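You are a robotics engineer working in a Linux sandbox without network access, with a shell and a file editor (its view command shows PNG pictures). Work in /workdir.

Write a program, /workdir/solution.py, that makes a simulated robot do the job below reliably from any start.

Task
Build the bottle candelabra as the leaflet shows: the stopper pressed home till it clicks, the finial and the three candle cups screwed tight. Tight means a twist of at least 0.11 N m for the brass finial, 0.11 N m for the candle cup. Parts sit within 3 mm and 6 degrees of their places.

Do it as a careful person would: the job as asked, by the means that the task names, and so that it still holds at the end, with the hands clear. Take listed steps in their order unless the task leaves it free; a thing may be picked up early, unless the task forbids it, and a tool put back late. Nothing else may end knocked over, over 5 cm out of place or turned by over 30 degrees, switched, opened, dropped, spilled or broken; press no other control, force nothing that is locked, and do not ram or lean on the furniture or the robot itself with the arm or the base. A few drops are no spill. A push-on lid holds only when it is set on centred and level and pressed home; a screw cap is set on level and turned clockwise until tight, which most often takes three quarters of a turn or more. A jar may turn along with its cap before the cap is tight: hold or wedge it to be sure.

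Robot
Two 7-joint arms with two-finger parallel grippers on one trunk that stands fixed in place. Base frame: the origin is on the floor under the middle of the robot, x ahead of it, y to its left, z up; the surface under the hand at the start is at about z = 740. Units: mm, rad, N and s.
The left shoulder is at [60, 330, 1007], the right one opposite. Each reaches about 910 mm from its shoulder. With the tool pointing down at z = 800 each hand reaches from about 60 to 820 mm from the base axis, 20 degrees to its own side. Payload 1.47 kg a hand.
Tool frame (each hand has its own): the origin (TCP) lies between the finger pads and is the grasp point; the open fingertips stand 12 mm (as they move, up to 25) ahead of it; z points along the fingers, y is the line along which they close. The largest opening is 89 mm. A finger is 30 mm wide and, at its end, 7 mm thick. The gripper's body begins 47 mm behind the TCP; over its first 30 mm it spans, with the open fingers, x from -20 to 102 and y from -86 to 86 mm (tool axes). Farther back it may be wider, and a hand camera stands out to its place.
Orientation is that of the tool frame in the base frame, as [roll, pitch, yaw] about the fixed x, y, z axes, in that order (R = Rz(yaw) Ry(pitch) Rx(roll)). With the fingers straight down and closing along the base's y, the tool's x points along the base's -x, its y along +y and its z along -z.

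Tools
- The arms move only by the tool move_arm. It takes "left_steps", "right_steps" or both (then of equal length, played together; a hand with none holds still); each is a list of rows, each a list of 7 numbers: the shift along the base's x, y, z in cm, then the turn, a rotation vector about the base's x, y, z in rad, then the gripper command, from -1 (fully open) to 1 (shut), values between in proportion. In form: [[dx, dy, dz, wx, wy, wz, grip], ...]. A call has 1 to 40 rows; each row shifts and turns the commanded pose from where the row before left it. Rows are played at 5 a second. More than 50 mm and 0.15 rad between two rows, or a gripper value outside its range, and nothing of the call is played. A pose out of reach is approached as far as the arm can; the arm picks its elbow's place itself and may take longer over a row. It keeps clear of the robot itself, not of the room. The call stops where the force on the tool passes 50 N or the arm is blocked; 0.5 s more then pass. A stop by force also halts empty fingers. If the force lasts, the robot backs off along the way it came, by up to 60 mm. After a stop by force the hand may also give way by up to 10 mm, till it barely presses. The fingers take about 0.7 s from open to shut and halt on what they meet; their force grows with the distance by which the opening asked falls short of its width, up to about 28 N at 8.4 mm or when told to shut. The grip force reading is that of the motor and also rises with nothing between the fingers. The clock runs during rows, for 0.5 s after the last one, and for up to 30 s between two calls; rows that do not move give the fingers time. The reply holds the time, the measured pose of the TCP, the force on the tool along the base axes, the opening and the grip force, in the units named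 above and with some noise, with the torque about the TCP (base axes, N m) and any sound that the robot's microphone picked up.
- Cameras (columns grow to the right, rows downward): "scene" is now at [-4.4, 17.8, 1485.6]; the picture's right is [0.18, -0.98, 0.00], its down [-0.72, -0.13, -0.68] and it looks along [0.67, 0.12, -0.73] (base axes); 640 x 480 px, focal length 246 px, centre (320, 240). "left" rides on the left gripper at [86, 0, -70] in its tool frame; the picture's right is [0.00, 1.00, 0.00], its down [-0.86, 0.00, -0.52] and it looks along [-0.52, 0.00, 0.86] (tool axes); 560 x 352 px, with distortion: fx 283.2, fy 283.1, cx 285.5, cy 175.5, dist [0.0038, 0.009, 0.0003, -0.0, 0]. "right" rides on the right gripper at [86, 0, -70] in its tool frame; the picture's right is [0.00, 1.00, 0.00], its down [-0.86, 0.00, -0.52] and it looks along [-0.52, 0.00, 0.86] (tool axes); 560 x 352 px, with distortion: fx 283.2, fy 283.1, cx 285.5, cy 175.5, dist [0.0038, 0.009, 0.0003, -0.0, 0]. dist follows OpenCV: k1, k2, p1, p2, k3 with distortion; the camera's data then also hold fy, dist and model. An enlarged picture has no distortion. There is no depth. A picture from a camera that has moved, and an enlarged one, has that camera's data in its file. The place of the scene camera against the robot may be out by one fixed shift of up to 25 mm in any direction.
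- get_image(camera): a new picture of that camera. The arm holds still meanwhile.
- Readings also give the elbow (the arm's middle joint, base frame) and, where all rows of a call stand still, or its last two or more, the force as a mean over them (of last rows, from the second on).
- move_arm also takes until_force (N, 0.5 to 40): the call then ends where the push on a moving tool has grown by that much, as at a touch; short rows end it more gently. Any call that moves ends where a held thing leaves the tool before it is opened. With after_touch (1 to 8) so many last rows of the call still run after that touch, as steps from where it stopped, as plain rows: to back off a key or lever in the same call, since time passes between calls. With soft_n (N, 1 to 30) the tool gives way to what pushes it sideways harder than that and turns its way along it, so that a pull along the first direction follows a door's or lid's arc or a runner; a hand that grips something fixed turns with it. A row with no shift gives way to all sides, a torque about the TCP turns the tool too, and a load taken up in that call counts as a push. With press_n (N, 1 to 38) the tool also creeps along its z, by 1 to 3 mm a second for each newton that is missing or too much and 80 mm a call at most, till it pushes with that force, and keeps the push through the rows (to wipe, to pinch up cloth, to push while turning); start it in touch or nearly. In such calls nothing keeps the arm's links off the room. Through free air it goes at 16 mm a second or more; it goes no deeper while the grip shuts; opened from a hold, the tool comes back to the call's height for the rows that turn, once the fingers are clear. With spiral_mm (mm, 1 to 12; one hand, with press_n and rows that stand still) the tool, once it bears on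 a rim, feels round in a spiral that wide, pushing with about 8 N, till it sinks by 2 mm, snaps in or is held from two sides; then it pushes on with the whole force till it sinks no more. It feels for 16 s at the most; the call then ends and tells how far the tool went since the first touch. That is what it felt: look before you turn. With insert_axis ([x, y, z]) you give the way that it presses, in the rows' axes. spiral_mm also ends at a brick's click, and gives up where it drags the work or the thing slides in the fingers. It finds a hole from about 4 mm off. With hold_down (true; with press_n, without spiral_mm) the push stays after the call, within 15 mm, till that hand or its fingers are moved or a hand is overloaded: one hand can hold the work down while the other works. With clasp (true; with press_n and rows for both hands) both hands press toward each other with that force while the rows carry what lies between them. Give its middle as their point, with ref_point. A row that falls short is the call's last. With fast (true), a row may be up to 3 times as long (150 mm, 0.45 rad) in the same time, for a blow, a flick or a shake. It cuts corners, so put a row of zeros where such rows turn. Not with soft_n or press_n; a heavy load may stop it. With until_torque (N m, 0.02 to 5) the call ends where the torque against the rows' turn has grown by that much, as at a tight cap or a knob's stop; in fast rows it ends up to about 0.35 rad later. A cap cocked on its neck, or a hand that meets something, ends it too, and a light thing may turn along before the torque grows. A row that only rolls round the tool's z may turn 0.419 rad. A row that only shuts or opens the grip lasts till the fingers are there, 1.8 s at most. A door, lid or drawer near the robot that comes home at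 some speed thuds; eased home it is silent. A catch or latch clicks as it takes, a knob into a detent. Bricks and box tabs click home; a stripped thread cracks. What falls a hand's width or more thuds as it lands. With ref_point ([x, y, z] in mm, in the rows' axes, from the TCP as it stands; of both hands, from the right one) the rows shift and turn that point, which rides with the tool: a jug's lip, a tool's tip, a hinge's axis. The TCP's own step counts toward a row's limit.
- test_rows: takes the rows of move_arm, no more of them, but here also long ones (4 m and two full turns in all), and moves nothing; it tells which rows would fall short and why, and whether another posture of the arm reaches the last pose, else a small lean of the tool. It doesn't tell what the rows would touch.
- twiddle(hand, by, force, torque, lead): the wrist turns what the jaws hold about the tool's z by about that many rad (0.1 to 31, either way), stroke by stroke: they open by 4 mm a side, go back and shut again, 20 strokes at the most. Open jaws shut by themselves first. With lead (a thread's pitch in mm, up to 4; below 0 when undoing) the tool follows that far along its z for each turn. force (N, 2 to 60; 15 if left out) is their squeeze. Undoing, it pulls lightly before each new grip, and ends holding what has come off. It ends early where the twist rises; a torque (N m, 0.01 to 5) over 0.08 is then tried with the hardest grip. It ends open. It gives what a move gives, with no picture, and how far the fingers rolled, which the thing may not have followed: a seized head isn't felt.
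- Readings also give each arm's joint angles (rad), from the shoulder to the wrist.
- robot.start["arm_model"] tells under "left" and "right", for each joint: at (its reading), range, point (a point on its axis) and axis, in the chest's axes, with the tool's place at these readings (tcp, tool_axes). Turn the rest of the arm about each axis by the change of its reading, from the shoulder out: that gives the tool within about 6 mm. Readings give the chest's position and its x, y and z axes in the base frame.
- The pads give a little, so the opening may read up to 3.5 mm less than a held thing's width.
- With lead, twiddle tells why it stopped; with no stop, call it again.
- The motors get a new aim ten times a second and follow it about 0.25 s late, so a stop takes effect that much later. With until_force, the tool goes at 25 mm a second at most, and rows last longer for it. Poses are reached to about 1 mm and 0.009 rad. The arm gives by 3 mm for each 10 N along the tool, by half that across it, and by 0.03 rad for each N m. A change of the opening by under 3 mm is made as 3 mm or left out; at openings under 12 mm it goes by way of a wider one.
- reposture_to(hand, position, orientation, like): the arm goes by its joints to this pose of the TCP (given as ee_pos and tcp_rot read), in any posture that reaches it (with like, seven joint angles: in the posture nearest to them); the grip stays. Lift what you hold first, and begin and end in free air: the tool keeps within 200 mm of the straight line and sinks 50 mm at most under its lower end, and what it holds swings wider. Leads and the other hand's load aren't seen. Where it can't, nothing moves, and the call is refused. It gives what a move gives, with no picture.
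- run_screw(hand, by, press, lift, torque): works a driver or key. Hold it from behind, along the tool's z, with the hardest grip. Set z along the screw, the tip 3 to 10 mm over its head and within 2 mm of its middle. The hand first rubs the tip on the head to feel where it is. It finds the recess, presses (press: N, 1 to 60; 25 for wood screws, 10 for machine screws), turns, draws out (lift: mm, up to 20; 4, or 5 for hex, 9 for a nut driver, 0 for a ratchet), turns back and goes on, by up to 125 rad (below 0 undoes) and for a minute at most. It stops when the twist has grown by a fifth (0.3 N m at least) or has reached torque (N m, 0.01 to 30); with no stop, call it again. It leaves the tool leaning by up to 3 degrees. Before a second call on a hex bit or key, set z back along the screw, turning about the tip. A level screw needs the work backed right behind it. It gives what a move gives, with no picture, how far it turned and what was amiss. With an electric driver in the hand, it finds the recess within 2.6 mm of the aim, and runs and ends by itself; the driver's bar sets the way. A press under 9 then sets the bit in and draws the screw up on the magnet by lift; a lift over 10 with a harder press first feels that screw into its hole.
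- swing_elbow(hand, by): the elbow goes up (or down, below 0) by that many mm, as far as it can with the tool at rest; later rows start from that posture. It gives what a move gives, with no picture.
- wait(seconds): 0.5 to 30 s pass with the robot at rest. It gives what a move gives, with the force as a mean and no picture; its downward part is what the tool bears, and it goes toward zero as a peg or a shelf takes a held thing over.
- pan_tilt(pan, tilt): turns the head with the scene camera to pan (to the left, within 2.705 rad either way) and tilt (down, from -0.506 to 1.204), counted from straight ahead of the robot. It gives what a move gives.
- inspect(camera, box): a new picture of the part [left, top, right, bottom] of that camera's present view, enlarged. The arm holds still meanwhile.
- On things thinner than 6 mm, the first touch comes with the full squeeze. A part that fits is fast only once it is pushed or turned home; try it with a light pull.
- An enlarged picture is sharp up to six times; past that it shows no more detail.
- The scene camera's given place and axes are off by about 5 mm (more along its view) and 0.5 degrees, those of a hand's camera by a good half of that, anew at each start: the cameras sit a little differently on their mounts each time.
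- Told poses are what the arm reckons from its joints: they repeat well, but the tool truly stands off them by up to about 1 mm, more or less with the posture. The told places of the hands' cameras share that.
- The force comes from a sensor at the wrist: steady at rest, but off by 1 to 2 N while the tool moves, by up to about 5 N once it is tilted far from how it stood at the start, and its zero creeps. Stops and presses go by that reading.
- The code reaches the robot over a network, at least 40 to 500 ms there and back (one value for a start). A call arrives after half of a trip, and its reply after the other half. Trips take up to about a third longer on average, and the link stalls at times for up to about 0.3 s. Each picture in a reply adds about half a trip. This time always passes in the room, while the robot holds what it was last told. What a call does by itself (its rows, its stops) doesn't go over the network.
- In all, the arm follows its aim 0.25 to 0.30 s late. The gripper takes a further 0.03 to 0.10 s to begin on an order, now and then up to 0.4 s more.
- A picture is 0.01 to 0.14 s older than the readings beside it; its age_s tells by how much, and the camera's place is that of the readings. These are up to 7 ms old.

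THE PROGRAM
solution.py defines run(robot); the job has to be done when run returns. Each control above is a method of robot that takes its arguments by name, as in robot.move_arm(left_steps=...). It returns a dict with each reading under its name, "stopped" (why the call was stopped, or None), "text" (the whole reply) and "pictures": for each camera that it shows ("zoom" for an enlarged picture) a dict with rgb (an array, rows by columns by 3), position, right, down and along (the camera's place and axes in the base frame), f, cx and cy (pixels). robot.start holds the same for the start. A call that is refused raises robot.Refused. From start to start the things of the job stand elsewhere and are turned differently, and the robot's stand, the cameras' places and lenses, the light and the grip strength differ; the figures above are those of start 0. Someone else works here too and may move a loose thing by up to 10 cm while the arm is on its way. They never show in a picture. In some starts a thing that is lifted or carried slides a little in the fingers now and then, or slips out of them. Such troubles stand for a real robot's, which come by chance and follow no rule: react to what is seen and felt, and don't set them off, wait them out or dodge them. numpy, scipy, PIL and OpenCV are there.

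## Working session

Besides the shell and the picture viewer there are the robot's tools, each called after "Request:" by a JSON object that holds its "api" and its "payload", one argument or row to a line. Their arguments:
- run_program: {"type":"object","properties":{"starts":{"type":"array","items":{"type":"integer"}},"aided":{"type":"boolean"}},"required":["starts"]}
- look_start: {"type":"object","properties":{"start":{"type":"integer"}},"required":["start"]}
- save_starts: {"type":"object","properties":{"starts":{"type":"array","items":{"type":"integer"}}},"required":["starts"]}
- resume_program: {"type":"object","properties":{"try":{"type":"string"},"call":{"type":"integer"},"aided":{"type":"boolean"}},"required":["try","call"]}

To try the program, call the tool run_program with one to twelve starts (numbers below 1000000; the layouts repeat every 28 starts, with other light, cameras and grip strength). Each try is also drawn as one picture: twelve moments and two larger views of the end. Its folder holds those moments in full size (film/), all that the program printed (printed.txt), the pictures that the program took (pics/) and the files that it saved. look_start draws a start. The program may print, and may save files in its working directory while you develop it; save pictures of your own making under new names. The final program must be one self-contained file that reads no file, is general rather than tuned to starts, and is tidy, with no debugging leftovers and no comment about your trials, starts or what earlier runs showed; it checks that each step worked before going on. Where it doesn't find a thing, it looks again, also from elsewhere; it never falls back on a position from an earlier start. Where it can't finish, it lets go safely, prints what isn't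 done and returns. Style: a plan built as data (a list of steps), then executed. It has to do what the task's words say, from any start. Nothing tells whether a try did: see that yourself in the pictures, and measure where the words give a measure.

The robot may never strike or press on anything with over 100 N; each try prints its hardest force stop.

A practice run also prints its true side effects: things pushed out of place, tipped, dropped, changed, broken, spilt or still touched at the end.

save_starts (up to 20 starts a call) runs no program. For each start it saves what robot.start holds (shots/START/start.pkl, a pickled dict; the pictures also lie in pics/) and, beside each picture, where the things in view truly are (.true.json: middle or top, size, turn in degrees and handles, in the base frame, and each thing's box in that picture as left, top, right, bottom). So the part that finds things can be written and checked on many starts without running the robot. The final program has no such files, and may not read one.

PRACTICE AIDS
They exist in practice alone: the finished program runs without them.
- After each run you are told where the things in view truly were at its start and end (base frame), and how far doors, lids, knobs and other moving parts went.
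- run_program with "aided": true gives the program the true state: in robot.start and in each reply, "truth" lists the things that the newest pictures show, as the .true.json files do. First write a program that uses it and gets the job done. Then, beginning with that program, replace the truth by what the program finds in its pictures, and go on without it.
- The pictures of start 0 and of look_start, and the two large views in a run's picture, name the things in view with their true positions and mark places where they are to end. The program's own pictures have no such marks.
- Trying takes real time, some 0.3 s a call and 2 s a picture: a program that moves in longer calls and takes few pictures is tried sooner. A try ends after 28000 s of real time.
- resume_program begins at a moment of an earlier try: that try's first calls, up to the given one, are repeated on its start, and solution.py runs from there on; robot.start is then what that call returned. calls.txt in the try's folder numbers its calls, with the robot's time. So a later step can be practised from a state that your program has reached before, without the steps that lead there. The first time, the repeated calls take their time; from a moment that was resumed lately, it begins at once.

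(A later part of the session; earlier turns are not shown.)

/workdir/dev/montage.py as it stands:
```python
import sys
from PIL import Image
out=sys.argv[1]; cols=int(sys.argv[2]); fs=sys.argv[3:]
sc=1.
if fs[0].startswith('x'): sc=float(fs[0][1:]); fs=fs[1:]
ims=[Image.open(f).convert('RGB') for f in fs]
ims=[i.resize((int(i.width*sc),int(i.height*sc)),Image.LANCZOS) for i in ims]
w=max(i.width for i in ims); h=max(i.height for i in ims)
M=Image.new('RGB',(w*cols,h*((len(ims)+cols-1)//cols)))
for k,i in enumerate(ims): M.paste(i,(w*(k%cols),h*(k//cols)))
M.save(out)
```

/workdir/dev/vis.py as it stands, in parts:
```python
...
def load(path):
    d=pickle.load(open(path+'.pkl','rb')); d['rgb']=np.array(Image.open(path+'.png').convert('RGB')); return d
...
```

```bash
cd /workdir; cat src/20_vision.py; cat dev/vis.py
```

```text
# ---------------------------------------------------------------- seeing

@dataclass
class Body:
    """A shape at a place: p is the middle of its bottom, R its axes."""
    shape: Shape
    p: np.ndarray
    R: np.ndarray = field(default_factory=lambda: np.eye(3))
    match: float = 0.0

    @property
    def axis(self):
        return self.R[:, 2]

    @property
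    def lean(self):
        return float(np.degrees(np.arccos(np.clip(self.R[2, 2], -1, 1))))

    @property
    def yaw(self):
        return float(np.degrees(np.arctan2(self.R[1, 0], self.R[0, 0])))

    @property
    def middle(self):
        return self.at(self.shape.height / 2)

    def at(self, height):
        return self.p + height * self.axis

    def hides(self, points, eye):
        return self.shape.hides((points - self.p) @ self.R, (eye - self.p) @ self.R)


@dataclass
class Block:
    """A box from low to high in the frame (p, R): a stand-in for a finger."""
    p: np.ndarray
    R: np.ndarray
    low: tuple
    high: tuple

    def hides(self, points, eye):
        start = (points - self.p) @ self.R
        ray = (eye - points) @ self.R + 1e-9
        a, b = (self.low - start) / ray, (self.high - start) / ray
        return np.maximum(np.minimum(a, b).max(1), 0) < np.minimum(np.maximum(a, b).min(1), 1)


class View:
    """One undistorted picture. mount corrects the told place of its camera (shift, turn in rad)."""

    def __init__(self, picture, mount, screens=()):
        self.rgb = np.asarray(picture["rgb"], np.float32)
        self.smooth = cv2.GaussianBlur(self.rgb, (0, 0), 0.8)
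        self.f, self.centre = float(picture["f"]), np.array([picture["cx"], picture["cy"]]) - 0.5
        u, _, vt = np.linalg.svd(np.array([picture["right"], picture["down"], picture["along"]], float))
        self.told = np.array(picture["position"], float), u @ vt
        self.screens = list(screens)
        self.correct(mount)

    def correct(self, mount):
        eye, axes = self.told
        self.eye = eye + mount[:3] @ axes
        self.axes = Rotation.from_rotvec(mount[3:]).as_matrix().T @ axes

    def project(self, points):
        local = (points - self.eye) @ self.axes.T
        return self.centre + self.f * local[..., :2] / np.maximum(local[..., 2:], 1.0)

    def inside(self, pixels, margin=0):
        rows, columns = self.rgb.shape[:2]
        return ((pixels >= margin) & (pixels <= np.array([columns, rows]) - 1 - margin)).all(-1)

    def pixel_size(self, point):
        return max(float((point - self.eye) @ self.axes[2]), 1.0) / self.f

    def lines(self, body, others=(), spacing=4.0):
        """The body's visible edge points (in its own frame) and their normals in the picture."""
        own, tangents, normals = body.shape.outline((self.eye - body.p) @ body.R,
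                                                    spacing * self.pixel_size(body.middle))
        points = body.p + own @ body.R.T
        pixels = self.project(points)
        keep = np.flatnonzero(self.inside(pixels, 3))
        lifted = points + 0.25 * normals @ body.R.T
        for screen in (body, *others, *self.screens):
            keep = keep[~screen.hides(lifted[keep], self.eye)]
        along = unit(self.project(points[keep] + 0.1 * tangents[keep] @ body.R.T) - pixels[keep])
        return own[keep], along[:, ::-1] * [1, -1]

    def edge_offsets(self, pixels, normals, reach):
        """How far along each normal the best edge within reach lies, and how clear it is (0 to 1)."""
        steps = np.arange(-reach - 1, reach + 1.01, 0.5)
        line = pixels[:, None] + steps[:, None] * normals[:, None]
        along = normals[:, None, ::-1] * [1, -1]
        colour = sum(sample(self.smooth, line + k * along) for k in (-1.5, 0, 1.5)) / 3
        slope = np.linalg.norm(colour[:, 2:] - colour[:, :-2], axis=2)
        left, middle, right = slope[:, :-2], slope[:, 1:-1], slope[:, 2:]
        clear = ((middle > left) & (middle >= right)) * middle ** 2 / (middle ** 2 + FAINT_EDGE ** 2)
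        merit = clear * middle ** 0.3 * np.exp(-0.5 * (steps[2:-2] / (0.7 * reach)) ** 2)
        best = np.arange(len(pixels)), merit.argmax(1)
        bend = np.minimum(left[best] - 2 * middle[best] + right[best], -1e-6)
        shift = np.clip(0.25 * (left[best] - right[best]) / bend, -0.25, 0.25)
        return steps[2:-2][best[1]] + shift, clear[best]


FAINT_EDGE = 4.0


def sample(image, pixels):
    pixels = pixels.astype(np.float32)
    return cv2.remap(image, pixels[..., 0], pixels[..., 1], cv2.INTER_LINEAR, borderMode=cv2.BORDER_REPLICATE)


def cross_matrices(v):
    return np.cross(np.eye(3), v[:, None])


def edge_equations(view, body, others, reach):
    """Weighted linear equations in the body's shift and turn, and in those of the camera."""
    own, normals = view.lines(body, others)
    if len(own) < 8:
        return None
    arms = own @ body.R.T
    local = (body.p + arms - view.eye) @ view.axes.T
    offsets, clear = view.edge_offsets(view.project(body.p + arms), normals, reach)
    grad = np.c_[normals, -(normals * local[:, :2]).sum(1) / local[:, 2]] * view.f / local[:, 2:]
    by_shift = grad @ view.axes
    by_body = np.c_[by_shift, np.cross(arms, by_shift)]
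    by_camera = -np.c_[grad, np.cross(local, grad)]
    noise = np.hypot(0.4, 0.08 / view.pixel_size(body.middle)) * np.sqrt(max(len(own), 20) / 20)
    return by_body, by_camera, offsets, clear, noise


def fit(loose, views, fixed=(), mount=None, reaches=(5, 4, 3, 2.5, 2, 2)):
    """Moves the bodies till their edges lie on those of the views.

    loose lists (body, slack): how far it may be off sideways, in height, in lean and in yaw.
    With mount, that correction of the views' camera is fitted too, in place.
    Each body's match becomes the share of its edges that were found.
    """
    bodies = [body for body, _ in loose]
    slack = [[s, s, h, np.radians(lean), np.radians(lean), np.radians(yaw)] for _, (s, h, lean, yaw) in loose]
    spread = np.concatenate([np.ravel(slack), np.full(3 * len(views), ARM_ERROR if len(views) > 1 else 1e-3),
                             MOUNT_ERROR if mount is not None else np.full(6, 1e-6)])
    moved = np.zeros(len(spread))
    first_view = 6 * len(bodies)
    for reach in reaches:
        matrix, target, weight, scale, owner = [], [], [], [], []
        for v, view in enumerate(views):
            for b, body in enumerate(bodies):
                found = edge_equations(view, body, [o for o in (*bodies, *fixed) if o is not body], reach)
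                if found is None:
                    continue
                by_body, by_camera, offsets, clear, noise = found
                rows = np.zeros((len(offsets), len(spread)))
                rows[:, 6 * b:6 * b + 6] = by_body
                rows[:, first_view + 3 * v:first_view + 3 * v + 3] = by_camera[:, :3]
                rows[:, -6:] = by_camera
                matrix.append(rows), target.append(offsets), weight.append(clear)
                scale.append(np.full(len(offsets), noise)), owner.append(np.full(len(offsets), b))
        if not matrix:
            for body in bodies:
                body.match = 0.0
            return
        matrix, target, weight, scale, owner = map(np.concatenate, (matrix, target, weight, scale, owner))
        step = np.zeros(len(spread))
        for width in (0.6 * reach, 0.4 * reach, 0.3 * reach):
            w = weight / (1 + ((target - matrix @ step) / width) ** 2) ** 2 / scale ** 2
            step = np.linalg.solve(matrix.T * w @ matrix + np.diag(spread ** -2.0),
                                   matrix.T * w @ target - moved / spread ** 2)
        moved += step
        hits = (np.abs(target - matrix @ step) < 1.0) & (weight > 0.4)
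        for b, body in enumerate(bodies):
            body.p = body.p + step[6 * b:6 * b + 3]
            body.R = Rotation.from_rotvec(step[6 * b + 3:6 * b + 6]).as_matrix() @ body.R
            body.match = float(hits[owner == b].sum() / max((owner == b).sum(), 25))
        for v, view in enumerate(views):
            shift = step[-6:-3] + step[first_view + 3 * v:first_view + 3 * v + 3]
            view.eye = view.eye + shift @ view.axes
            view.axes = Rotation.from_rotvec(step[-3:]).as_matrix().T @ view.axes
    if mount is not None:
        mount += moved[-6:]


ARM_ERROR = 0.35
MOUNT_ERROR = np.array([3.0, 3.0, 4.0, 0.006, 0.006, 0.006])


import sys,pickle,glob,os,numpy as np,cv2
from PIL import Image,ImageDraw
np.set_printoptions(precision=2,suppress=True,linewidth=200)
def build(parts=None):
    fs=sorted(glob.glob('/workdir/src/*.py'))
    return ''.join(open(f).read() for f in fs if parts is None or int(os.path.basename(f)[:2])<parts)
exec(compile(build(30),'src','exec'),globals())
def load(path):
    d=pickle.load(open(path+'.pkl','rb')); d['rgb']=np.array(Image.open(path+'.png').convert('RGB')); return d
def draw(view,bodies,fixed=(),S=1,crop=None,reach=2):
    I=Image.fromarray(view.rgb.astype(np.uint8)).resize((int(view.rgb.shape[1]*S),int(view.rgb.shape[0]*S)),Image.BICUBIC); D=ImageDraw.Draw(I); allp=[]
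    for b in bodies:
        own,n=view.lines(b,[o for o in (*bodies,*fixed) if o is not b])
        if not len(own): continue
        px=view.project(b.p+own@b.R.T); off,cl=view.edge_offsets(px,n,reach); allp.append(px)
        for p,o,c in zip((px+.5)*S-.5,off,cl):
            D.rectangle([p[0]-.3,p[1]-.3,p[0]+.3,p[1]+.3],fill=(0,255,255) if abs(o)<1 and c>.4 else (255,0,255))
    if crop and allp:
        a=np.concatenate(allp)*S; c=(a.min(0)+a.max(0))/2; I=I.crop((int(c[0]-crop[0]/2),int(c[1]-crop[1]/2),int(c[0]+crop[0]/2),int(c[1]+crop[1]/2)))
    return I
def sheet(ims,cols,out):
    w=max(i.width for i in ims); h=max(i.height for i in ims)
    M=Image.new('RGB',(w*cols,h*((len(ims)+cols-1)//cols)))
    for k,i in enumerate(ims): M.paste(i,(w*(k%cols),h*(k//cols)))
    M.save(out)
```

```bash
cd /workdir; cat dev/lib1.py; cat dev/e14.py
```

```text
import json, pickle
import numpy as np, cv2
from PIL import Image
from scipy.spatial.transform import Rotation as Rot
np.set_printoptions(precision=1,suppress=True,linewidth=200)
UP=np.array([0,0,1.])
def ori(az,tilt=0.):
    return Rot.from_euler('ZY',[az,-tilt],degrees=True).as_matrix()@np.diag([1.,-1.,-1.])
def hdir(az): return np.array([np.cos(np.radians(az)),np.sin(np.radians(az)),0.])
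def reach(w): return np.interp(w,[0,14,30,40,48,55,70,89],[24.2,24.8,24.4,23.6,22.8,21.7,18,11.9])
class Hand:
    def __init__(s,bot,name):
        s.bot=bot; s.name=name; s.sync(); w=s.read('width')
        s.g=1. if s.read('gripper_force')>10 else float(np.clip(1-2*w/89,-1,1))
    def read(s,k): return s.bot.last[f'{s.name}_{k}']
    @property
    def pos(s): return np.array(s.read('ee_pos'),float)
    @property
    def rot(s): return Rot.from_euler('xyz',s.read('tcp_rot')).as_matrix()
    @property
    def F(s): return np.array(s.read('ft_force'),float)
    def angles(s,R):
        a=np.degrees(np.arctan2(R[0,1],-R[1,1]))
        if s.name=='left' and a>140: a-=360
        if s.name=='right' and a<-140: a+=360
        return a,np.degrees(np.arctan2(R[2,0],-R[2,2]))
    def sync(s):
        s.p=s.pos; s.R=s.rot; s.az,s.tilt=s.angles(s.R)
    def say(s,tag=''):
        r=s.bot.last; a,t=s.angles(s.rot)
        extra=[l[:250] for l in r['text'].split('\n') if not l.startswith(('left','right','chest','head','time','stopped'))]
        print(f"[{r['time']:.1f}] {tag} {s.name[0]} p={s.pos} e={s.pos-s.p} az={a:.1f} t={t:.1f} F={s.F} T={s.read('torque')} w={s.read('width')} gf={s.read('gripper_force')} {(r['stopped'] or '')[:200]} {extra or ''}")
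    def play(s,poses,tag='',**kw):
        """poses: (p,az,tilt,grip)"""
        for i in range(0,len(poses),40):
            rows=[]; p,R=s.p,s.R; chunk=poses[i:i+40]
            for q,az,tilt,g in chunk:
                d=np.round((q-p)/10,2); w=np.round(Rot.from_matrix(ori(az,tilt)@R.T).as_rotvec(),3)
                rows.append([float(x) for x in (*d,*w,g)]); p,R=p+10*d,Rot.from_rotvec(w).as_matrix()@R
            s.bot.last=s.bot.r.move_arm(**{s.name+'_steps':rows},**kw)
            _,s.az,s.tilt,s.g=chunk[-1]; s.p,s.R=p,R
            if s.bot.last['stopped']:
                s.sync(); s.say(tag); return False
        s.say(tag); return True
    def line(s,p,az=None,tilt=None,step=40.,turn=8.,start=None):
        p0,a0,t0,g=start or (s.p,s.az,s.tilt,s.g); p=np.array(p,float)
        az=a0 if az is None else az; tilt=t0 if tilt is None else tilt
        n=int(max(1,np.ceil(np.linalg.norm(p-p0)/step),np.ceil(np.hypot(az-a0,tilt-t0)/turn)))
        return [(p0+(p-p0)*k,a0+(az-a0)*k,t0+(tilt-t0)*k,g) for k in np.arange(1,n+1)/n]
    def to(s,p,az=None,tilt=None,step=40.,turn=8.,tag='to',**kw): return s.play(s.line(p,az,tilt,step,turn),tag,**kw)
    def by(s,d,step=40.,tag='by',**kw): return s.to(s.p+d,step=step,tag=tag,**kw)
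    def grip(s,w,n=1): return s.play([(s.p,s.az,s.tilt,float(np.clip(1-2*w/89,-1,1)))]*n,'grip')
    def arc(s,c,az,dz=0.,turn=8.,start=None):
        p0,a0,t0,g=start or (s.p,s.az,s.tilt,s.g); n=int(max(1,np.ceil(abs(az-a0)/turn))); c=np.array([c[0],c[1],0.])
        return [(c+Rot.from_euler('z',(az-a0)*k,degrees=True).apply(p0-c)+UP*dz*k,a0+(az-a0)*k,t0,g) for k in np.arange(1,n+1)/n]
    def camera(s):
        R=s.rot; p=s.pos+R@[86,0,-70]
        return dict(position=p,right=R@[0,1,0],down=R@[-.856,0,-.517],along=R@[-.517,0,.856],f=283.2,cx=285.5,cy=175.5)
    def look_at(s,P,az,pitch,dist):
        """camera looks toward azimuth az, pitch degrees below level; camera under the gripper"""
        R=ori(az+180,-(90-pitch-31.1)); d=hdir(az)*np.cos(np.radians(pitch))-UP*np.sin(np.radians(pitch))
        return np.array(P)-dist*d-R@[86,0,-70],-(90-pitch-31.1)
def corner(axis_xy,z,az,tilt,w,lead=1.):
    R=ori(az,tilt); c=np.array([axis_xy[0],axis_xy[1],z])
    if tilt==0: return c+UP*reach(w)
    return c-lead*hdir(az)-R@[-15,0,reach(w)]
def proj(c,P):
    d=np.array(P,float)-c['position']; z=d@c['along']
    return c['cx']+c['f']*(d@c['right'])/z, c['cy']+c['f']*(d@c['down'])/z, z
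class Bot:
    def __init__(s,robot):
        s.r=robot; s.last=robot.start; s.L=Hand(s,'left'); s.R=Hand(s,'right')
    def save(s,p,name,r=None):
        Image.fromarray(p['rgb']).save(name+'.png')
        d={k:v for k,v in p.items() if k!='rgb'}; d['state']={k:v for k,v in s.last.items() if k not in('pictures','text')}
        if r is not None: d['truth']=r.get('truth')
        pickle.dump(d,open(name+'.pkl','wb'))
    def shot(s,cam,name):
        r=s.r.get_image(camera=cam); s.save(r['pictures'][cam],name,r); return r['pictures'][cam]
    def zoom(s,h,P,half,name):
        c=h.camera(); u,v,z=proj(c,P); W,H=(560,352)
        hv=min(max(half*c['f']/z,H/12),H/2); hu=hv*W/H
        u=np.clip(u,hu,W-hu); v=np.clip(v,hv,H-hv)
        r=s.r.inspect(camera=h.name,box=[float(u-hu),float(v-hv),float(u+hu),float(v+hv)]); p=r['pictures']['zoom']
        s.save(p,name,r); return r
    def truth(s,names,r=None,near=None):
        r=r or s.r.get_image(camera='scene'); out=[]
        for x in r.get('truth') or []:
            if any(n in x['name'] for n in names) and (near is None or x['centre'][2]>near):
                print('   T',x['name'],x.get('centre'),'yaw',x.get('yaw'),'tilt',x.get('tilt'),x.get('foot_top_z')); out.append(x)
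        return out
def run(robot):
    b=Bot(robot); L,R=b.L,b.R
    foot0=[dict(name='iron foot',centre=[685.,70.,766.],foot_top_z=[749.,784.])]
    def T(fresh=True):
        r=b.last
        return [x for x in r.get('truth') or [] if 'foot' not in x['name']]+foot0
    def find(name,near=None,ts=None):
        c=[x for x in (ts or T()) if name in x['name']]
        if not c: print('   not seen',name); return None
        if near is not None: c.sort(key=lambda x:np.linalg.norm(np.array(x['centre'])[:len(near)]-near))
        return c[0]
    held={}
    say0=Hand.say
    def say(s,tag=''):
        say0(s,tag)
        if s.name in held:
            x=find(held[s.name],s.pos,b.last.get('truth') or [{'name':''}])
            if x: print('      H',x['name'],x['centre'],'d',np.array(x['centre'])-s.pos,'yaw',x.get('yaw'),'tilt',x.get('tilt'),x.get('foot_top_z'))
    Hand.say=say
    def ref(x):
        c=np.array(x['centre'][:2])
        if 'bracket' in x['name']: c=c-18*hdir(x['yaw']+90)[:2]
        return c
    def look(h,name,P,half,tag):
        r=b.zoom(h,P,half,tag); x=find(name,np.array(P[:2]),r.get('truth') or [{'name':''}]) or find(name,np.array(P[:2]))
        print('   look',tag,x and (x['centre'],x.get('yaw'),x.get('tilt')))
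        return x
    def pick(h,name,x,tcp,w,half,tag,up=60,zc=770):
        """tcp(xy,x)->(p,az,tilt)"""
        h.g=1-2*w/89
        for k in range(4):
            c=ref(x); p,az,t=tcp(c,x)
            h.to([p[0],p[1],max(p[2]+up,h.p[2])],az,t); h.to(p+UP*up)
            x=look(h,name,[*c,zc],half,f'{tag}_pre{k}')
            if np.linalg.norm(ref(x)-c)>2: print('   MOVED',ref(x)-c); h.by(UP*60); continue
            h.to(p+UP*12); h.to(p,step=5)
            x2=find(name,c,b.last.get('truth') or [{'name':''}])
            if x2 and np.linalg.norm(ref(x2)-c)>2: print('   MOVED LATE',ref(x2)-c); h.by(UP*120); x=x2; continue
            off=h.pos-[*c,x['foot_top_z'][0]]
            held[h.name]=name
            h.grip(0); b.zoom(h,[*c,zc],half,f'{tag}_grip'); h.by(UP*25,step=10)
            return off
    def put(h,name,c,z,off,tag,half,zt,up=25):
        h.to([*(c+off[:2]),max(h.p[2],z+off[2]+up)]); h.to([*(c+off[:2]),z+off[2]+up])
        r=b.zoom(h,[*c,zt+up*.6],half,tag+'_hover')
        x=find(name,np.array([*c,z+up]),r.get('truth') or [{'name':''}])
        if x is None or h.read('width')<3: raise SystemExit
        new=h.pos-[*ref(x),x['foot_top_z'][0]]; print('   off',off,'->',new,'tilt',x.get('tilt'))
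        if np.linalg.norm(new-off)>1.5 and np.linalg.norm(new-off)<30: off=new
        h.to([*(c+off[:2]),z+off[2]+4],step=10)
        return off
    def free(h,w,up=50):
        held.pop(h.name,None); h.grip(w); h.by(UP*up,step=20)
    def state(tag):
        ts=T(); print('  STATE',tag,[(x['name'].split()[-1],x['centre'],x.get('tilt')) for x in ts if 'board' not in x['name'] and 'towel' not in x['name'] and 'shirt' not in x['name']])
    L.to([420,480,1050],0,42); R.to([450,-230,1050],0,42)
    b.last=robot.pan_tilt(pan=0.,tilt=.84)
    R.to([500,-130,1030],0,42); robot.get_image(camera='right'); R.to([420,-330,1050])
    ts=T(); by=lambda n:sorted([x for x in ts if n in x['name']],key=lambda x:-x['centre'][1])
    foot=by('foot')[0]; c=ref(foot)
    try:
        # calibration views
        for h,views in ((L,[(30,30),(-60,30),(-60,0),(-150,0),(30,0)]),(R,[(30,42),(70,42),(-10,42),(30,20)])):
            for k,(az,t) in enumerate(views):
                Q=ori(az,t); p=np.array([*c,775])-260*(Q@[-.6,0,.8] if False else Q@[-.42,0,.907])-Q@[86,0,-70]
                if k==0: h.to([p[0]-100,p[1]+(150 if h is L else -150),1050],az,t)
                h.to(p,az,t); b.zoom(h,[*c,770],90,f'cal_{h.name}{k}')
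            h.to([500,330 if h is L else -330,1020],-60 if h is L else 30,0 if h is L else 42)
        top=lambda z:(lambda c,x:(np.array([*c,z]),-60,0))
        off=pick(L,'bottle',by('bottle')[0],top(905),60,80,'bottle',up=50,zc=850)
        L.by(UP*25); c=ref(find('foot'))
        off=put(L,'bottle',c,790-4,off,'bottle',70,775,up=8)
        L.to([*(c+off[:2]),759+off[2]],step=4); free(L,60,50); state('bottle')
        off=pick(L,'stopper',by('stopper')[0],top(799),55,35,'stopper',zc=785)
        L.by(UP*170); x=find('bottle'); c=ref(x)
        off=put(L,'stopper',c,909,off,'stopper',35,909,up=15)
        L.to([*(c+off[:2]),887+off[2]],step=3)
        for k in range(9):
            L.by(-UP*3,step=1.5)
            if 'snap' in b.last['text'] or L.F[2]>32: break
        L.to(L.pos+UP*1,step=4); free(L,55,50); state('stopper')
        def br(c,x):
            a=x['yaw']+90+120; return np.array([*(c+32*hdir(a)[:2]),779]),a-180,0
        L.to([600,250,990])
        off=pick(L,'bracket',by('bracket')[0],br,40,80,'bracket',zc=775)
        L.by(UP*180); c=ref(find('stopper'))
        off=put(L,'bracket',c,943,off,'bracket',40,935,up=12)
        L.to([*(c+off[:2]),920+off[2]],step=3); free(L,40,45); state('bracket')
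        L.to([560,150,990])
        off=pick(L,'finial',by('finial')[0],top(775.5),50,30,'finial',zc=765)
        L.by(UP*190); c=ref(find('stopper'))
        off=put(L,'finial',c,943,off,'finial',30,943,up=14)
        L.to([*(c+off[:2]),941.5+off[2]],step=1.5)
        held.pop('left')
        L.play(L.arc(c,-180,-.33,turn=20),'stroke')
        R.g=-1; R.to([480,0,1000],10,60); R.to([560,70,860],0,70)
        R.to(np.array([*c,825])-ori(0,70)[:,2]*3,0,70,step=20); R.grip(0)
        for k in range(9):
            L.grip(30); L.play(L.arc(c,120,0,turn=23.5),'back'); L.by(-UP*.85); L.grip(0)
            if not L.play(L.arc(c,-180,0,turn=15),'stroke',until_torque=.06): break
        if L.az<-120: L.grip(30); L.play(L.arc(c,0,0,turn=23.5),'back'); L.grip(0)
        for k in range(10):
            L.play(L.arc(c,L.az-4,0,turn=2),'tight')
            if L.read('torque')[2]>.18: break
        free(L,40,40); R.grip(89); R.to([560,70,860],0,70,step=20); R.to([480,-50,1000],20,42)
        L.to([500,330,1020],-60,0); state('finial')
        def studs():
            x=find('bracket'); c=ref(x); a=x['yaw']+90
            return [c+72*hdir(a+k)[:2] for k in (0,120,240)]
        cg=lambda z,w:(lambda c,x:(corner(c,z,30,42,w),30,42))
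        def observe(P):
            Q=ori(-60,90); L.to(np.array(P)-340*(Q@[-.517,0,.856])-Q@[86,0,-70],-60,90)
        for k,x in enumerate(by('pan')):
            off=pick(R,'pan',x,cg(750.5,48),70,35,f'pan{k}',up=50,zc=755)
            R.to([*R.p[:2],1030]); s=studs()[k]; observe([*s,960])
            R.to([*(s+off[:2]-35*hdir(30)[:2]),958+off[2]+15]); b.zoom(R,[*s,958],45,f'pan{k}_aside')
            off=put(R,'pan',s,958,off,f'pan{k}',30,958,up=8); b.zoom(L,[*s,960],30,f'pan{k}_obs')
            R.to([*(s+off[:2]),950+off[2]],step=2); free(R,62,50); b.zoom(R,[*s,958],35,f'pan{k}_done'); R.to([600,-100,1040])
        state('pans')
        L.g=-1; L.to([520,290,1000],-60,70); c=ref(find('bottle'))
        L.to([*(c-125*hdir(-60)[:2]),860],-60,70); L.to(np.array([*c,825])-ori(-60,70)[:,2]*3,step=20); L.grip(0)
        for k,x in enumerate(by('cup')):
            off=pick(R,'cup',x,cg(763,25),50,30,f'cup{k}',up=50,zc=775)
            R.to([*R.p[:2],1030]); s=studs()[k]
            R.to([*(s+off[:2]-30*hdir(30)[:2]),958+off[2]+10]); b.zoom(R,[*s,965],40,f'cup{k}_aside')
            off=put(R,'cup',s,958,off,f'cup{k}',30,975,up=8)
            R.play(R.arc(s,70)); R.to([*R.p[:2],955+off[2]],step=1.5)
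            for j in range(3):
                if R.F[2]>1.2: break
                R.by(-UP*1.)
            for j in range(30):
                R.play(R.arc(s,-10,-80/360),'stroke'); t1=R.read('torque')[2]
                R.grip(38); t0=R.read('torque')[2]; print('   twist',j,round(t1-t0,2))
                if t1-t0>.13: break
                R.play(R.arc(s,70),'back'); R.grip(0)
            free(R,45,50); R.to([*R.p[:2],1060],30); b.zoom(R,[*s,980],35,f'cup{k}_done'); R.to([600,-100,1050])
        state('cups')
        L.grip(89); L.to([*(c-125*hdir(-60)[:2]),860],step=20); L.to([520,290,1000],-60,70)
        for k,x in enumerate(by('candle')[0:] if False else by('red candle')):
            off=pick(R,'red candle',x,cg(784,19),45,40,f'can{k}',up=70,zc=800)
            R.to([*R.p[:2],1075]); s=studs()[k]; x=find('cup',np.array([*s,970])); s=ref(x); zt=x['foot_top_z'][1]; observe([*s,990])
            R.to([*(s+off[:2]-30*hdir(30)[:2]),zt+off[2]+10]); b.zoom(R,[*s,zt],40,f'can{k}_aside')
            off=put(R,'red candle',s,zt,off,f'can{k}',30,zt+50,up=8); b.zoom(L,[*s,zt+5],35,f'can{k}_obs')
            R.to([*(s+off[:2]),zt-20+off[2]],step=3); free(R,40,60); R.to([600,-100,1120])
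    except SystemExit:
        print('LOST'); state('lost'); b.shot('scene','lost')
    state('end')
    print('done')
    for k in range(12): print('.')
```

```bash
cd /workdir; ls runs/020_start2 | tr '\n' ' '; echo; ls runs/017_start0 | tr '\n' ' '; echo; ls runs/005_start1 runs/006_start1 | tr '\n' ' '; ls shots/0; cat shots/0/pics/*scene*.true.json | head -c 5000
```

```text
bottle_grip.pkl bottle_grip.png bottle_hover.pkl bottle_hover.png bottle_pre0.pkl bottle_pre0.png bracket_grip.pkl bracket_grip.png bracket_hover.pkl bracket_hover.png bracket_pre0.pkl bracket_pre0.png cal_left0.pkl cal_left0.png cal_left1.pkl cal_left1.png cal_left2.pkl cal_left2.png cal_left3.pkl cal_left3.png cal_left4.pkl cal_left4.png cal_right0.pkl cal_right0.png cal_right1.pkl cal_right1.png cal_right2.pkl cal_right2.png cal_right3.pkl cal_right3.png calls.txt can0_aside.pkl can0_aside.png can0_grip.pkl can0_grip.png can0_hover.pkl can0_hover.png can0_obs.pkl can0_obs.png can0_pre0.pkl can0_pre0.png can1_aside.pkl can1_aside.png can1_grip.pkl can1_grip.png can1_hover.pkl can1_hover.png can1_obs.pkl can1_obs.png can1_pre0.pkl can1_pre0.png can2_aside.pkl can2_aside.png can2_grip.pkl can2_grip.png can2_hover.pkl can2_hover.png can2_obs.pkl can2_obs.png can2_pre0.pkl can2_pre0.png cup0_aside.pkl cup0_aside.png cup0_done.pkl cup0_done.png cup0_grip.pkl cup0_grip.png cup0_hover.pkl cup0_hover.png cup0_pre0.pkl cup0_pre0.png cup1_aside.pkl cup1_aside.png cup1_done.pkl cup1_done.png cup1_grip.pkl cup1_grip.png cup1_hover.pkl cup1_hover.png cup1_pre0.pkl cup1_pre0.png cup2_aside.pkl cup2_aside.png cup2_done.pkl cup2_done.png cup2_grip.pkl cup2_grip.png cup2_hover.pkl cup2_hover.png cup2_pre0.pkl cup2_pre0.png film film.png finial_grip.pkl finial_grip.png finial_hover.pkl finial_hover.png finial_pre0.pkl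 finial_pre0.png pan0_aside.pkl pan0_aside.png pan0_done.pkl pan0_done.png pan0_grip.pkl pan0_grip.png pan0_hover.pkl pan0_hover.png pan0_obs.pkl pan0_obs.png pan0_pre0.pkl pan0_pre0.png pan1_aside.pkl pan1_aside.png pan1_done.pkl pan1_done.png pan1_grip.pkl pan1_grip.png pan1_hover.pkl pan1_hover.png pan1_obs.pkl pan1_obs.png pan1_pre0.pkl pan1_pre0.png pan2_aside.pkl pan2_aside.png pan2_done.pkl pan2_done.png pan2_grip.pkl pan2_grip.png pan2_hover.pkl pan2_hover.png pan2_obs.pkl pan2_obs.png pan2_pre0.pkl pan2_pre0.png pan2_pre1.pkl pan2_pre1.png pics printed.txt solution.py stopper_grip.pkl stopper_grip.png stopper_hover.pkl stopper_hover.png stopper_pre0.pkl stopper_pre0.png 
calls.txt film film.png l0.pkl l0.png l1.pkl l1.png pics printed.txt r0.pkl r0.png r1.pkl r1.png scene.pkl scene.png solution.py sz0.pkl sz0.png sz1.pkl sz1.png sz2.pkl sz2.png 
runs/005_start1: bottle.pkl bottle.png bracket.pkl bracket.png calls.txt candle.pkl candle.png cup.pkl cup.png film film.png finial.pkl finial.png foot.pkl foot.png leaf.pkl leaf.png leaf_a.pkl leaf_a.png leaf_b.pkl leaf_b.png pan.pkl pan.png pics printed.txt r_bottle.png r_bracket.png r_candle.png r_cup.png r_finial.png r_foot.png r_leaf.png r_leaf_a.png r_leaf_b.png r_pan.png r_stopper.png r_v1.png r_v2.png r_v3.png solution.py stopper.pkl stopper.png v1.pkl v1.png v2.pkl v2.png v3.pkl v3.png  runs/006_start1: bottle.pkl bottle.png bracket.pkl bracket.png calls.txt candle.pkl candle.png cup.pkl cup.png film film.png fing30.pkl fing30.png fing89.pkl fing89.png finial.pkl finial.png foot.pkl foot.png neck.pkl neck.png pan.pkl pan.png pics printed.txt r_bottle.png r_bracket.png r_candle.png r_cup.png r_fing30.png r_finial.png r_foot.png r_neck.png r_pan.png r_stopper.png side0.pkl side0.png solution.py stopper.pkl stopper.png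 pics
start.pkl
{"time_s": 0.0, "things": [{"name": "small banded bottle", "centre": [710.0, 210.0, 824.0], "size": [58.0, 58.0, 150.0], "yaw": 0.0, "tilt": 0, "foot_top_z": [749.0, 899.0], "box": [298, 231, 309, 235]}, {"name": "three-armed bracket", "centre": [663.0, 315.0, 775.0], "size": [145.0, 128.0, 38.0], "yaw": -90.0, "tilt": 0, "foot_top_z": [756.0, 794.0], "box": [253, 235, 289, 244]}, {"name": "drip pan", "centre": [575.0, -65.0, 754.0], "size": [48.0, 47.0, 11.0], "yaw": 0.0, "tilt": 0, "foot_top_z": [749.0, 760.0], "box": [363, 259, 376, 270]}, {"name": "short red candle", "centre": [725.0, -80.0, 784.0], "size": [19.0, 19.0, 70.0], "yaw": 0.0, "tilt": 0, "foot_top_z": [749.0, 819.0], "box": [372, 223, 379, 236]}, {"name": "drip pan", "centre": [575.0, -143.0, 754.0], "size": [48.0, 47.0, 11.0], "yaw": 0.0, "tilt": 0, "foot_top_z": [749.0, 760.0], "box": [384, 262, 398, 274]}, {"name": "short red candle", "centre": [725.0, -145.0, 784.0], "size": [19.0, 19.0, 70.0], "yaw": 0.0, "tilt": 0, "foot_top_z": [749.0, 819.0], "box": [389, 225, 396, 238]}, {"name": "drip pan", "centre": [575.0, -221.0, 754.0], "size": [48.0, 47.0, 11.0], "yaw": 0.0, "tilt": 0, "foot_top_z": [749.0, 760.0], "box": [406, 264, 420, 277]}, {"name": "short red candle", "centre": [725.0, -210.0, 784.0], "size": [19.0, 19.0, 70.0], "yaw": 0.0, "tilt": 0, "foot_top_z": [749.0, 819.0], "box": [405, 228, 414, 240]}, {"name": "brass stopper", "centre": [575.0, 205.0, 779.0], "size": [30.0, 30.0, 56.0], "yaw": 0.0, "tilt": 0, "foot_top_z": [751.0, 807.0], "box": [293, 245, 301, 255]}, {"name": "brass finial", "centre": [570.0, 135.0, 765.0], "size": [22.0, 21.0, 32.0], "yaw": 0.0, "tilt": 0, "foot_top_z": [749.0, 781.0], "box": [312, 254, 318, 261]}, {"name": "candle cup", "centre": [647.0, -75.0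, 765.0], "size": [26.0, 26.0, 33.0], "yaw": 0.0, "tilt": 0, "foot_top_z": [749.0, 782.0], "box": [370, 243, 377, 253]}, {"name": "candle cup", "centre": [647.0, -145.0, 765.0], "size": [26.0, 26.0, 33.0], "yaw": 0.0, "tilt": 0, "foot_top_z": [749.0, 782.0], "box": [388, 245, 396, 255]}, {"name": "candle cup", "centre": [647.0, -215.0, 765.0], "size": [26.0, 26.0, 33.0], "yaw": 0.0, "tilt": 0, "foot_top_z": [749.0, 782.0], "box": [407, 248, 416, 258]}, {"name": "tea towel", "centre": [677.0, -489.0, 761.0], "corners": [[800.0, -471.0, 748.0], [565.0, -495.0, 741.0], [579.0, -550.0, 741.0], [805.0, -512.0, 741.0]], "top_z": 803.0, "own_corners": [[565.0, -495.0, 741.0], [656.0, -537.0, 741.0], [805.0, -512.0, 741.0], [662.0, -516.0, 799.0]], "lies_open": 0.2, "box": [463, 238, 510, 287]}, {"name": "work board", "centre": [650.0, 70.0, 756.0], "size": [660.0, 240.0, 33.0], "yaw": -90.0, "tilt": 0, "foot_top_z": [740.0, 773.0], "box": [245, 224, 425, 285]}, {"name": "iron foot", "centre": [685.0, 70.0, 766.0], "size": [150.0, 150.0, 35.0], "yaw": -90.0, "tilt": 0, "foot_top_z": [749.0, 784.0], "box": [318, 224, 355, 254]}]}
```

View /workdir/start0/pics/000_scene.png

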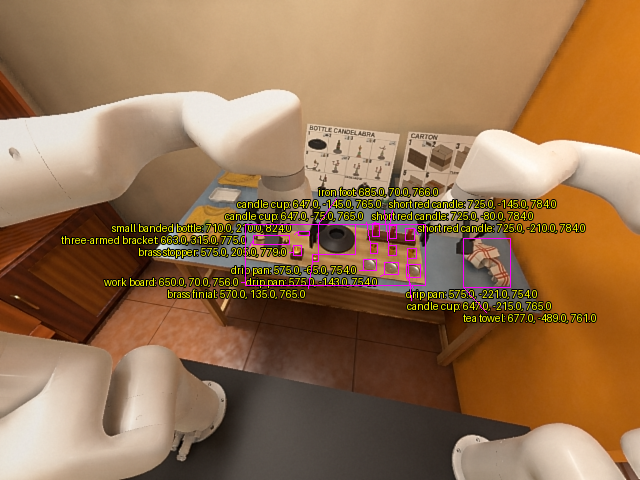

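```bash
cd /workdir; python3 - <<'E'
import json,glob,collections
D=collections.defaultdict(set)
for s in range(30):
    for f in glob.glob(f'shots/{s}/pics/*.true.json'):
        for t in json.load(open(f))['things']:
            if 'towel' in t['name'] or 'shirt' in t['name']: continue
            D[t['name']].add((tuple(t['centre']),t.get('yaw')))
for k,v in D.items(): print(k,sorted(v)[:14],len(v))
E
python3 dev/montage.py /tmp/a.png 2 runs/017_start2/{sz0,sz1,l0,r0}.png; python3 -c "
from PIL import Image; print(Image.open('/tmp/a.png').size)"
```

```text
small banded bottle [((710.0, 210.0, 824.0), 0.0)] 1
three-armed bracket [((663.0, 315.0, 775.0), -90.0)] 1
drip pan [((575.0, -221.0, 754.0), 0.0), ((575.0, -143.0, 754.0), 0.0), ((575.0, -65.0, 754.0), 0.0)] 3
short red candle [((725.0, -210.0, 784.0), 0.0), ((725.0, -145.0, 784.0), 0.0), ((725.0, -80.0, 784.0), 0.0)] 3
brass stopper [((575.0, 205.0, 779.0), 0.0)] 1
brass finial [((570.0, 135.0, 765.0), 0.0)] 1
candle cup [((647.0, -215.0, 765.0), 0.0), ((647.0, -145.0, 765.0), 0.0), ((647.0, -75.0, 765.0), 0.0)] 3
work board [((650.0, 70.0, 756.0), -90.0)] 1
iron foot [((685.0, 70.0, 766.0), -90.0)] 1
(1280, 960)
```

View /tmp/a.png

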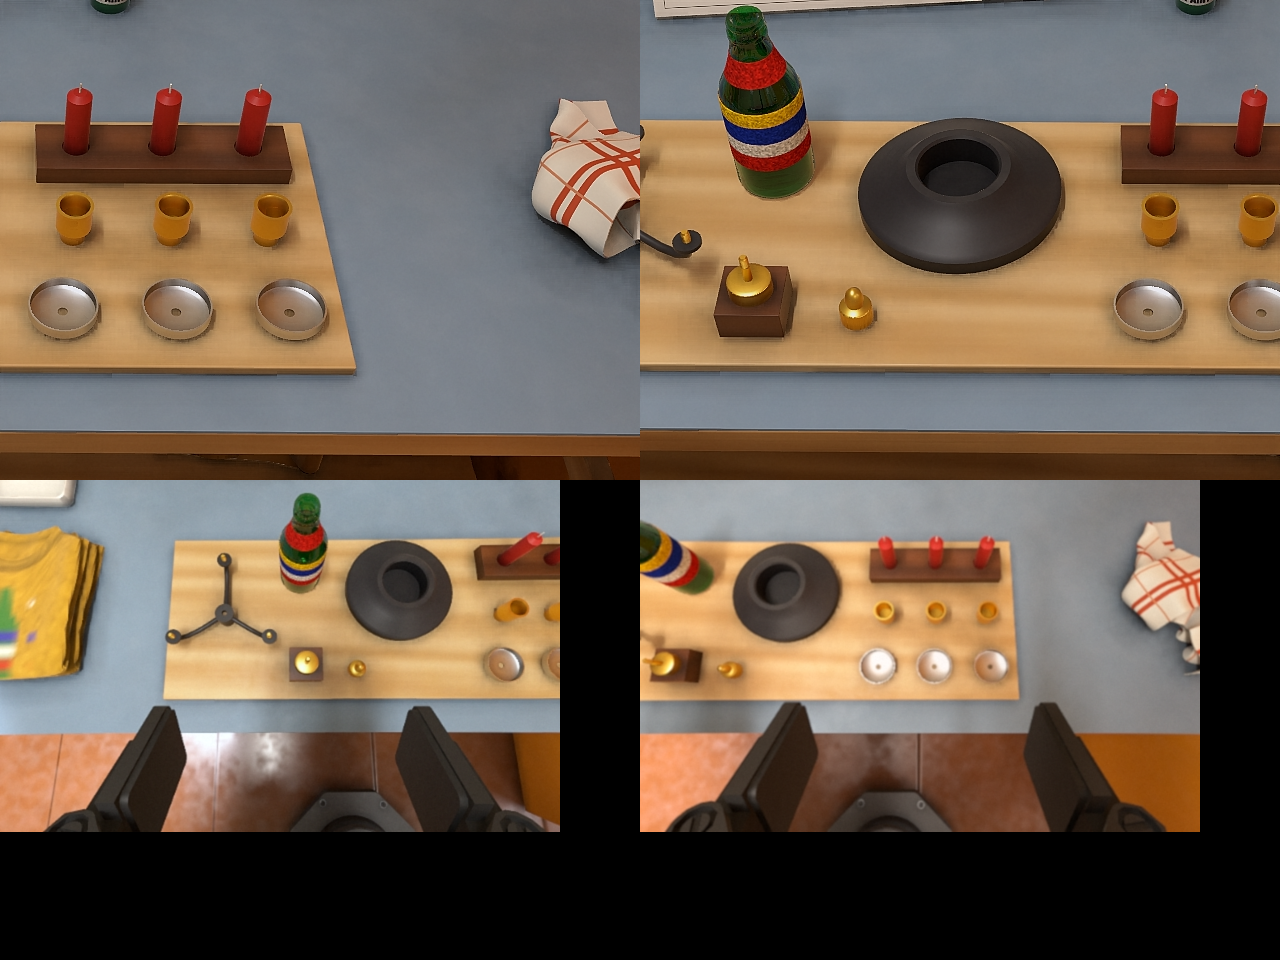

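```bash
cd /workdir; R=runs/020_start3; python3 dev/montage.py /tmp/a.png 3 $R/{cal_left0,cal_left2,cal_right0,bottle_pre0,bottle_grip,bottle_hover,stopper_pre0,stopper_grip,stopper_hover,bracket_pre0,bracket_grip,bracket_hover}.png;  python3 dev/montage.py /tmp/b.png 3 $R/{finial_pre0,finial_grip,finial_hover,pan0_pre0,pan0_grip,pan0_aside,cup0_pre0,cup0_grip,cup0_aside,can0_pre0,can0_grip,can0_aside}.png
```

```text
(no output)
```

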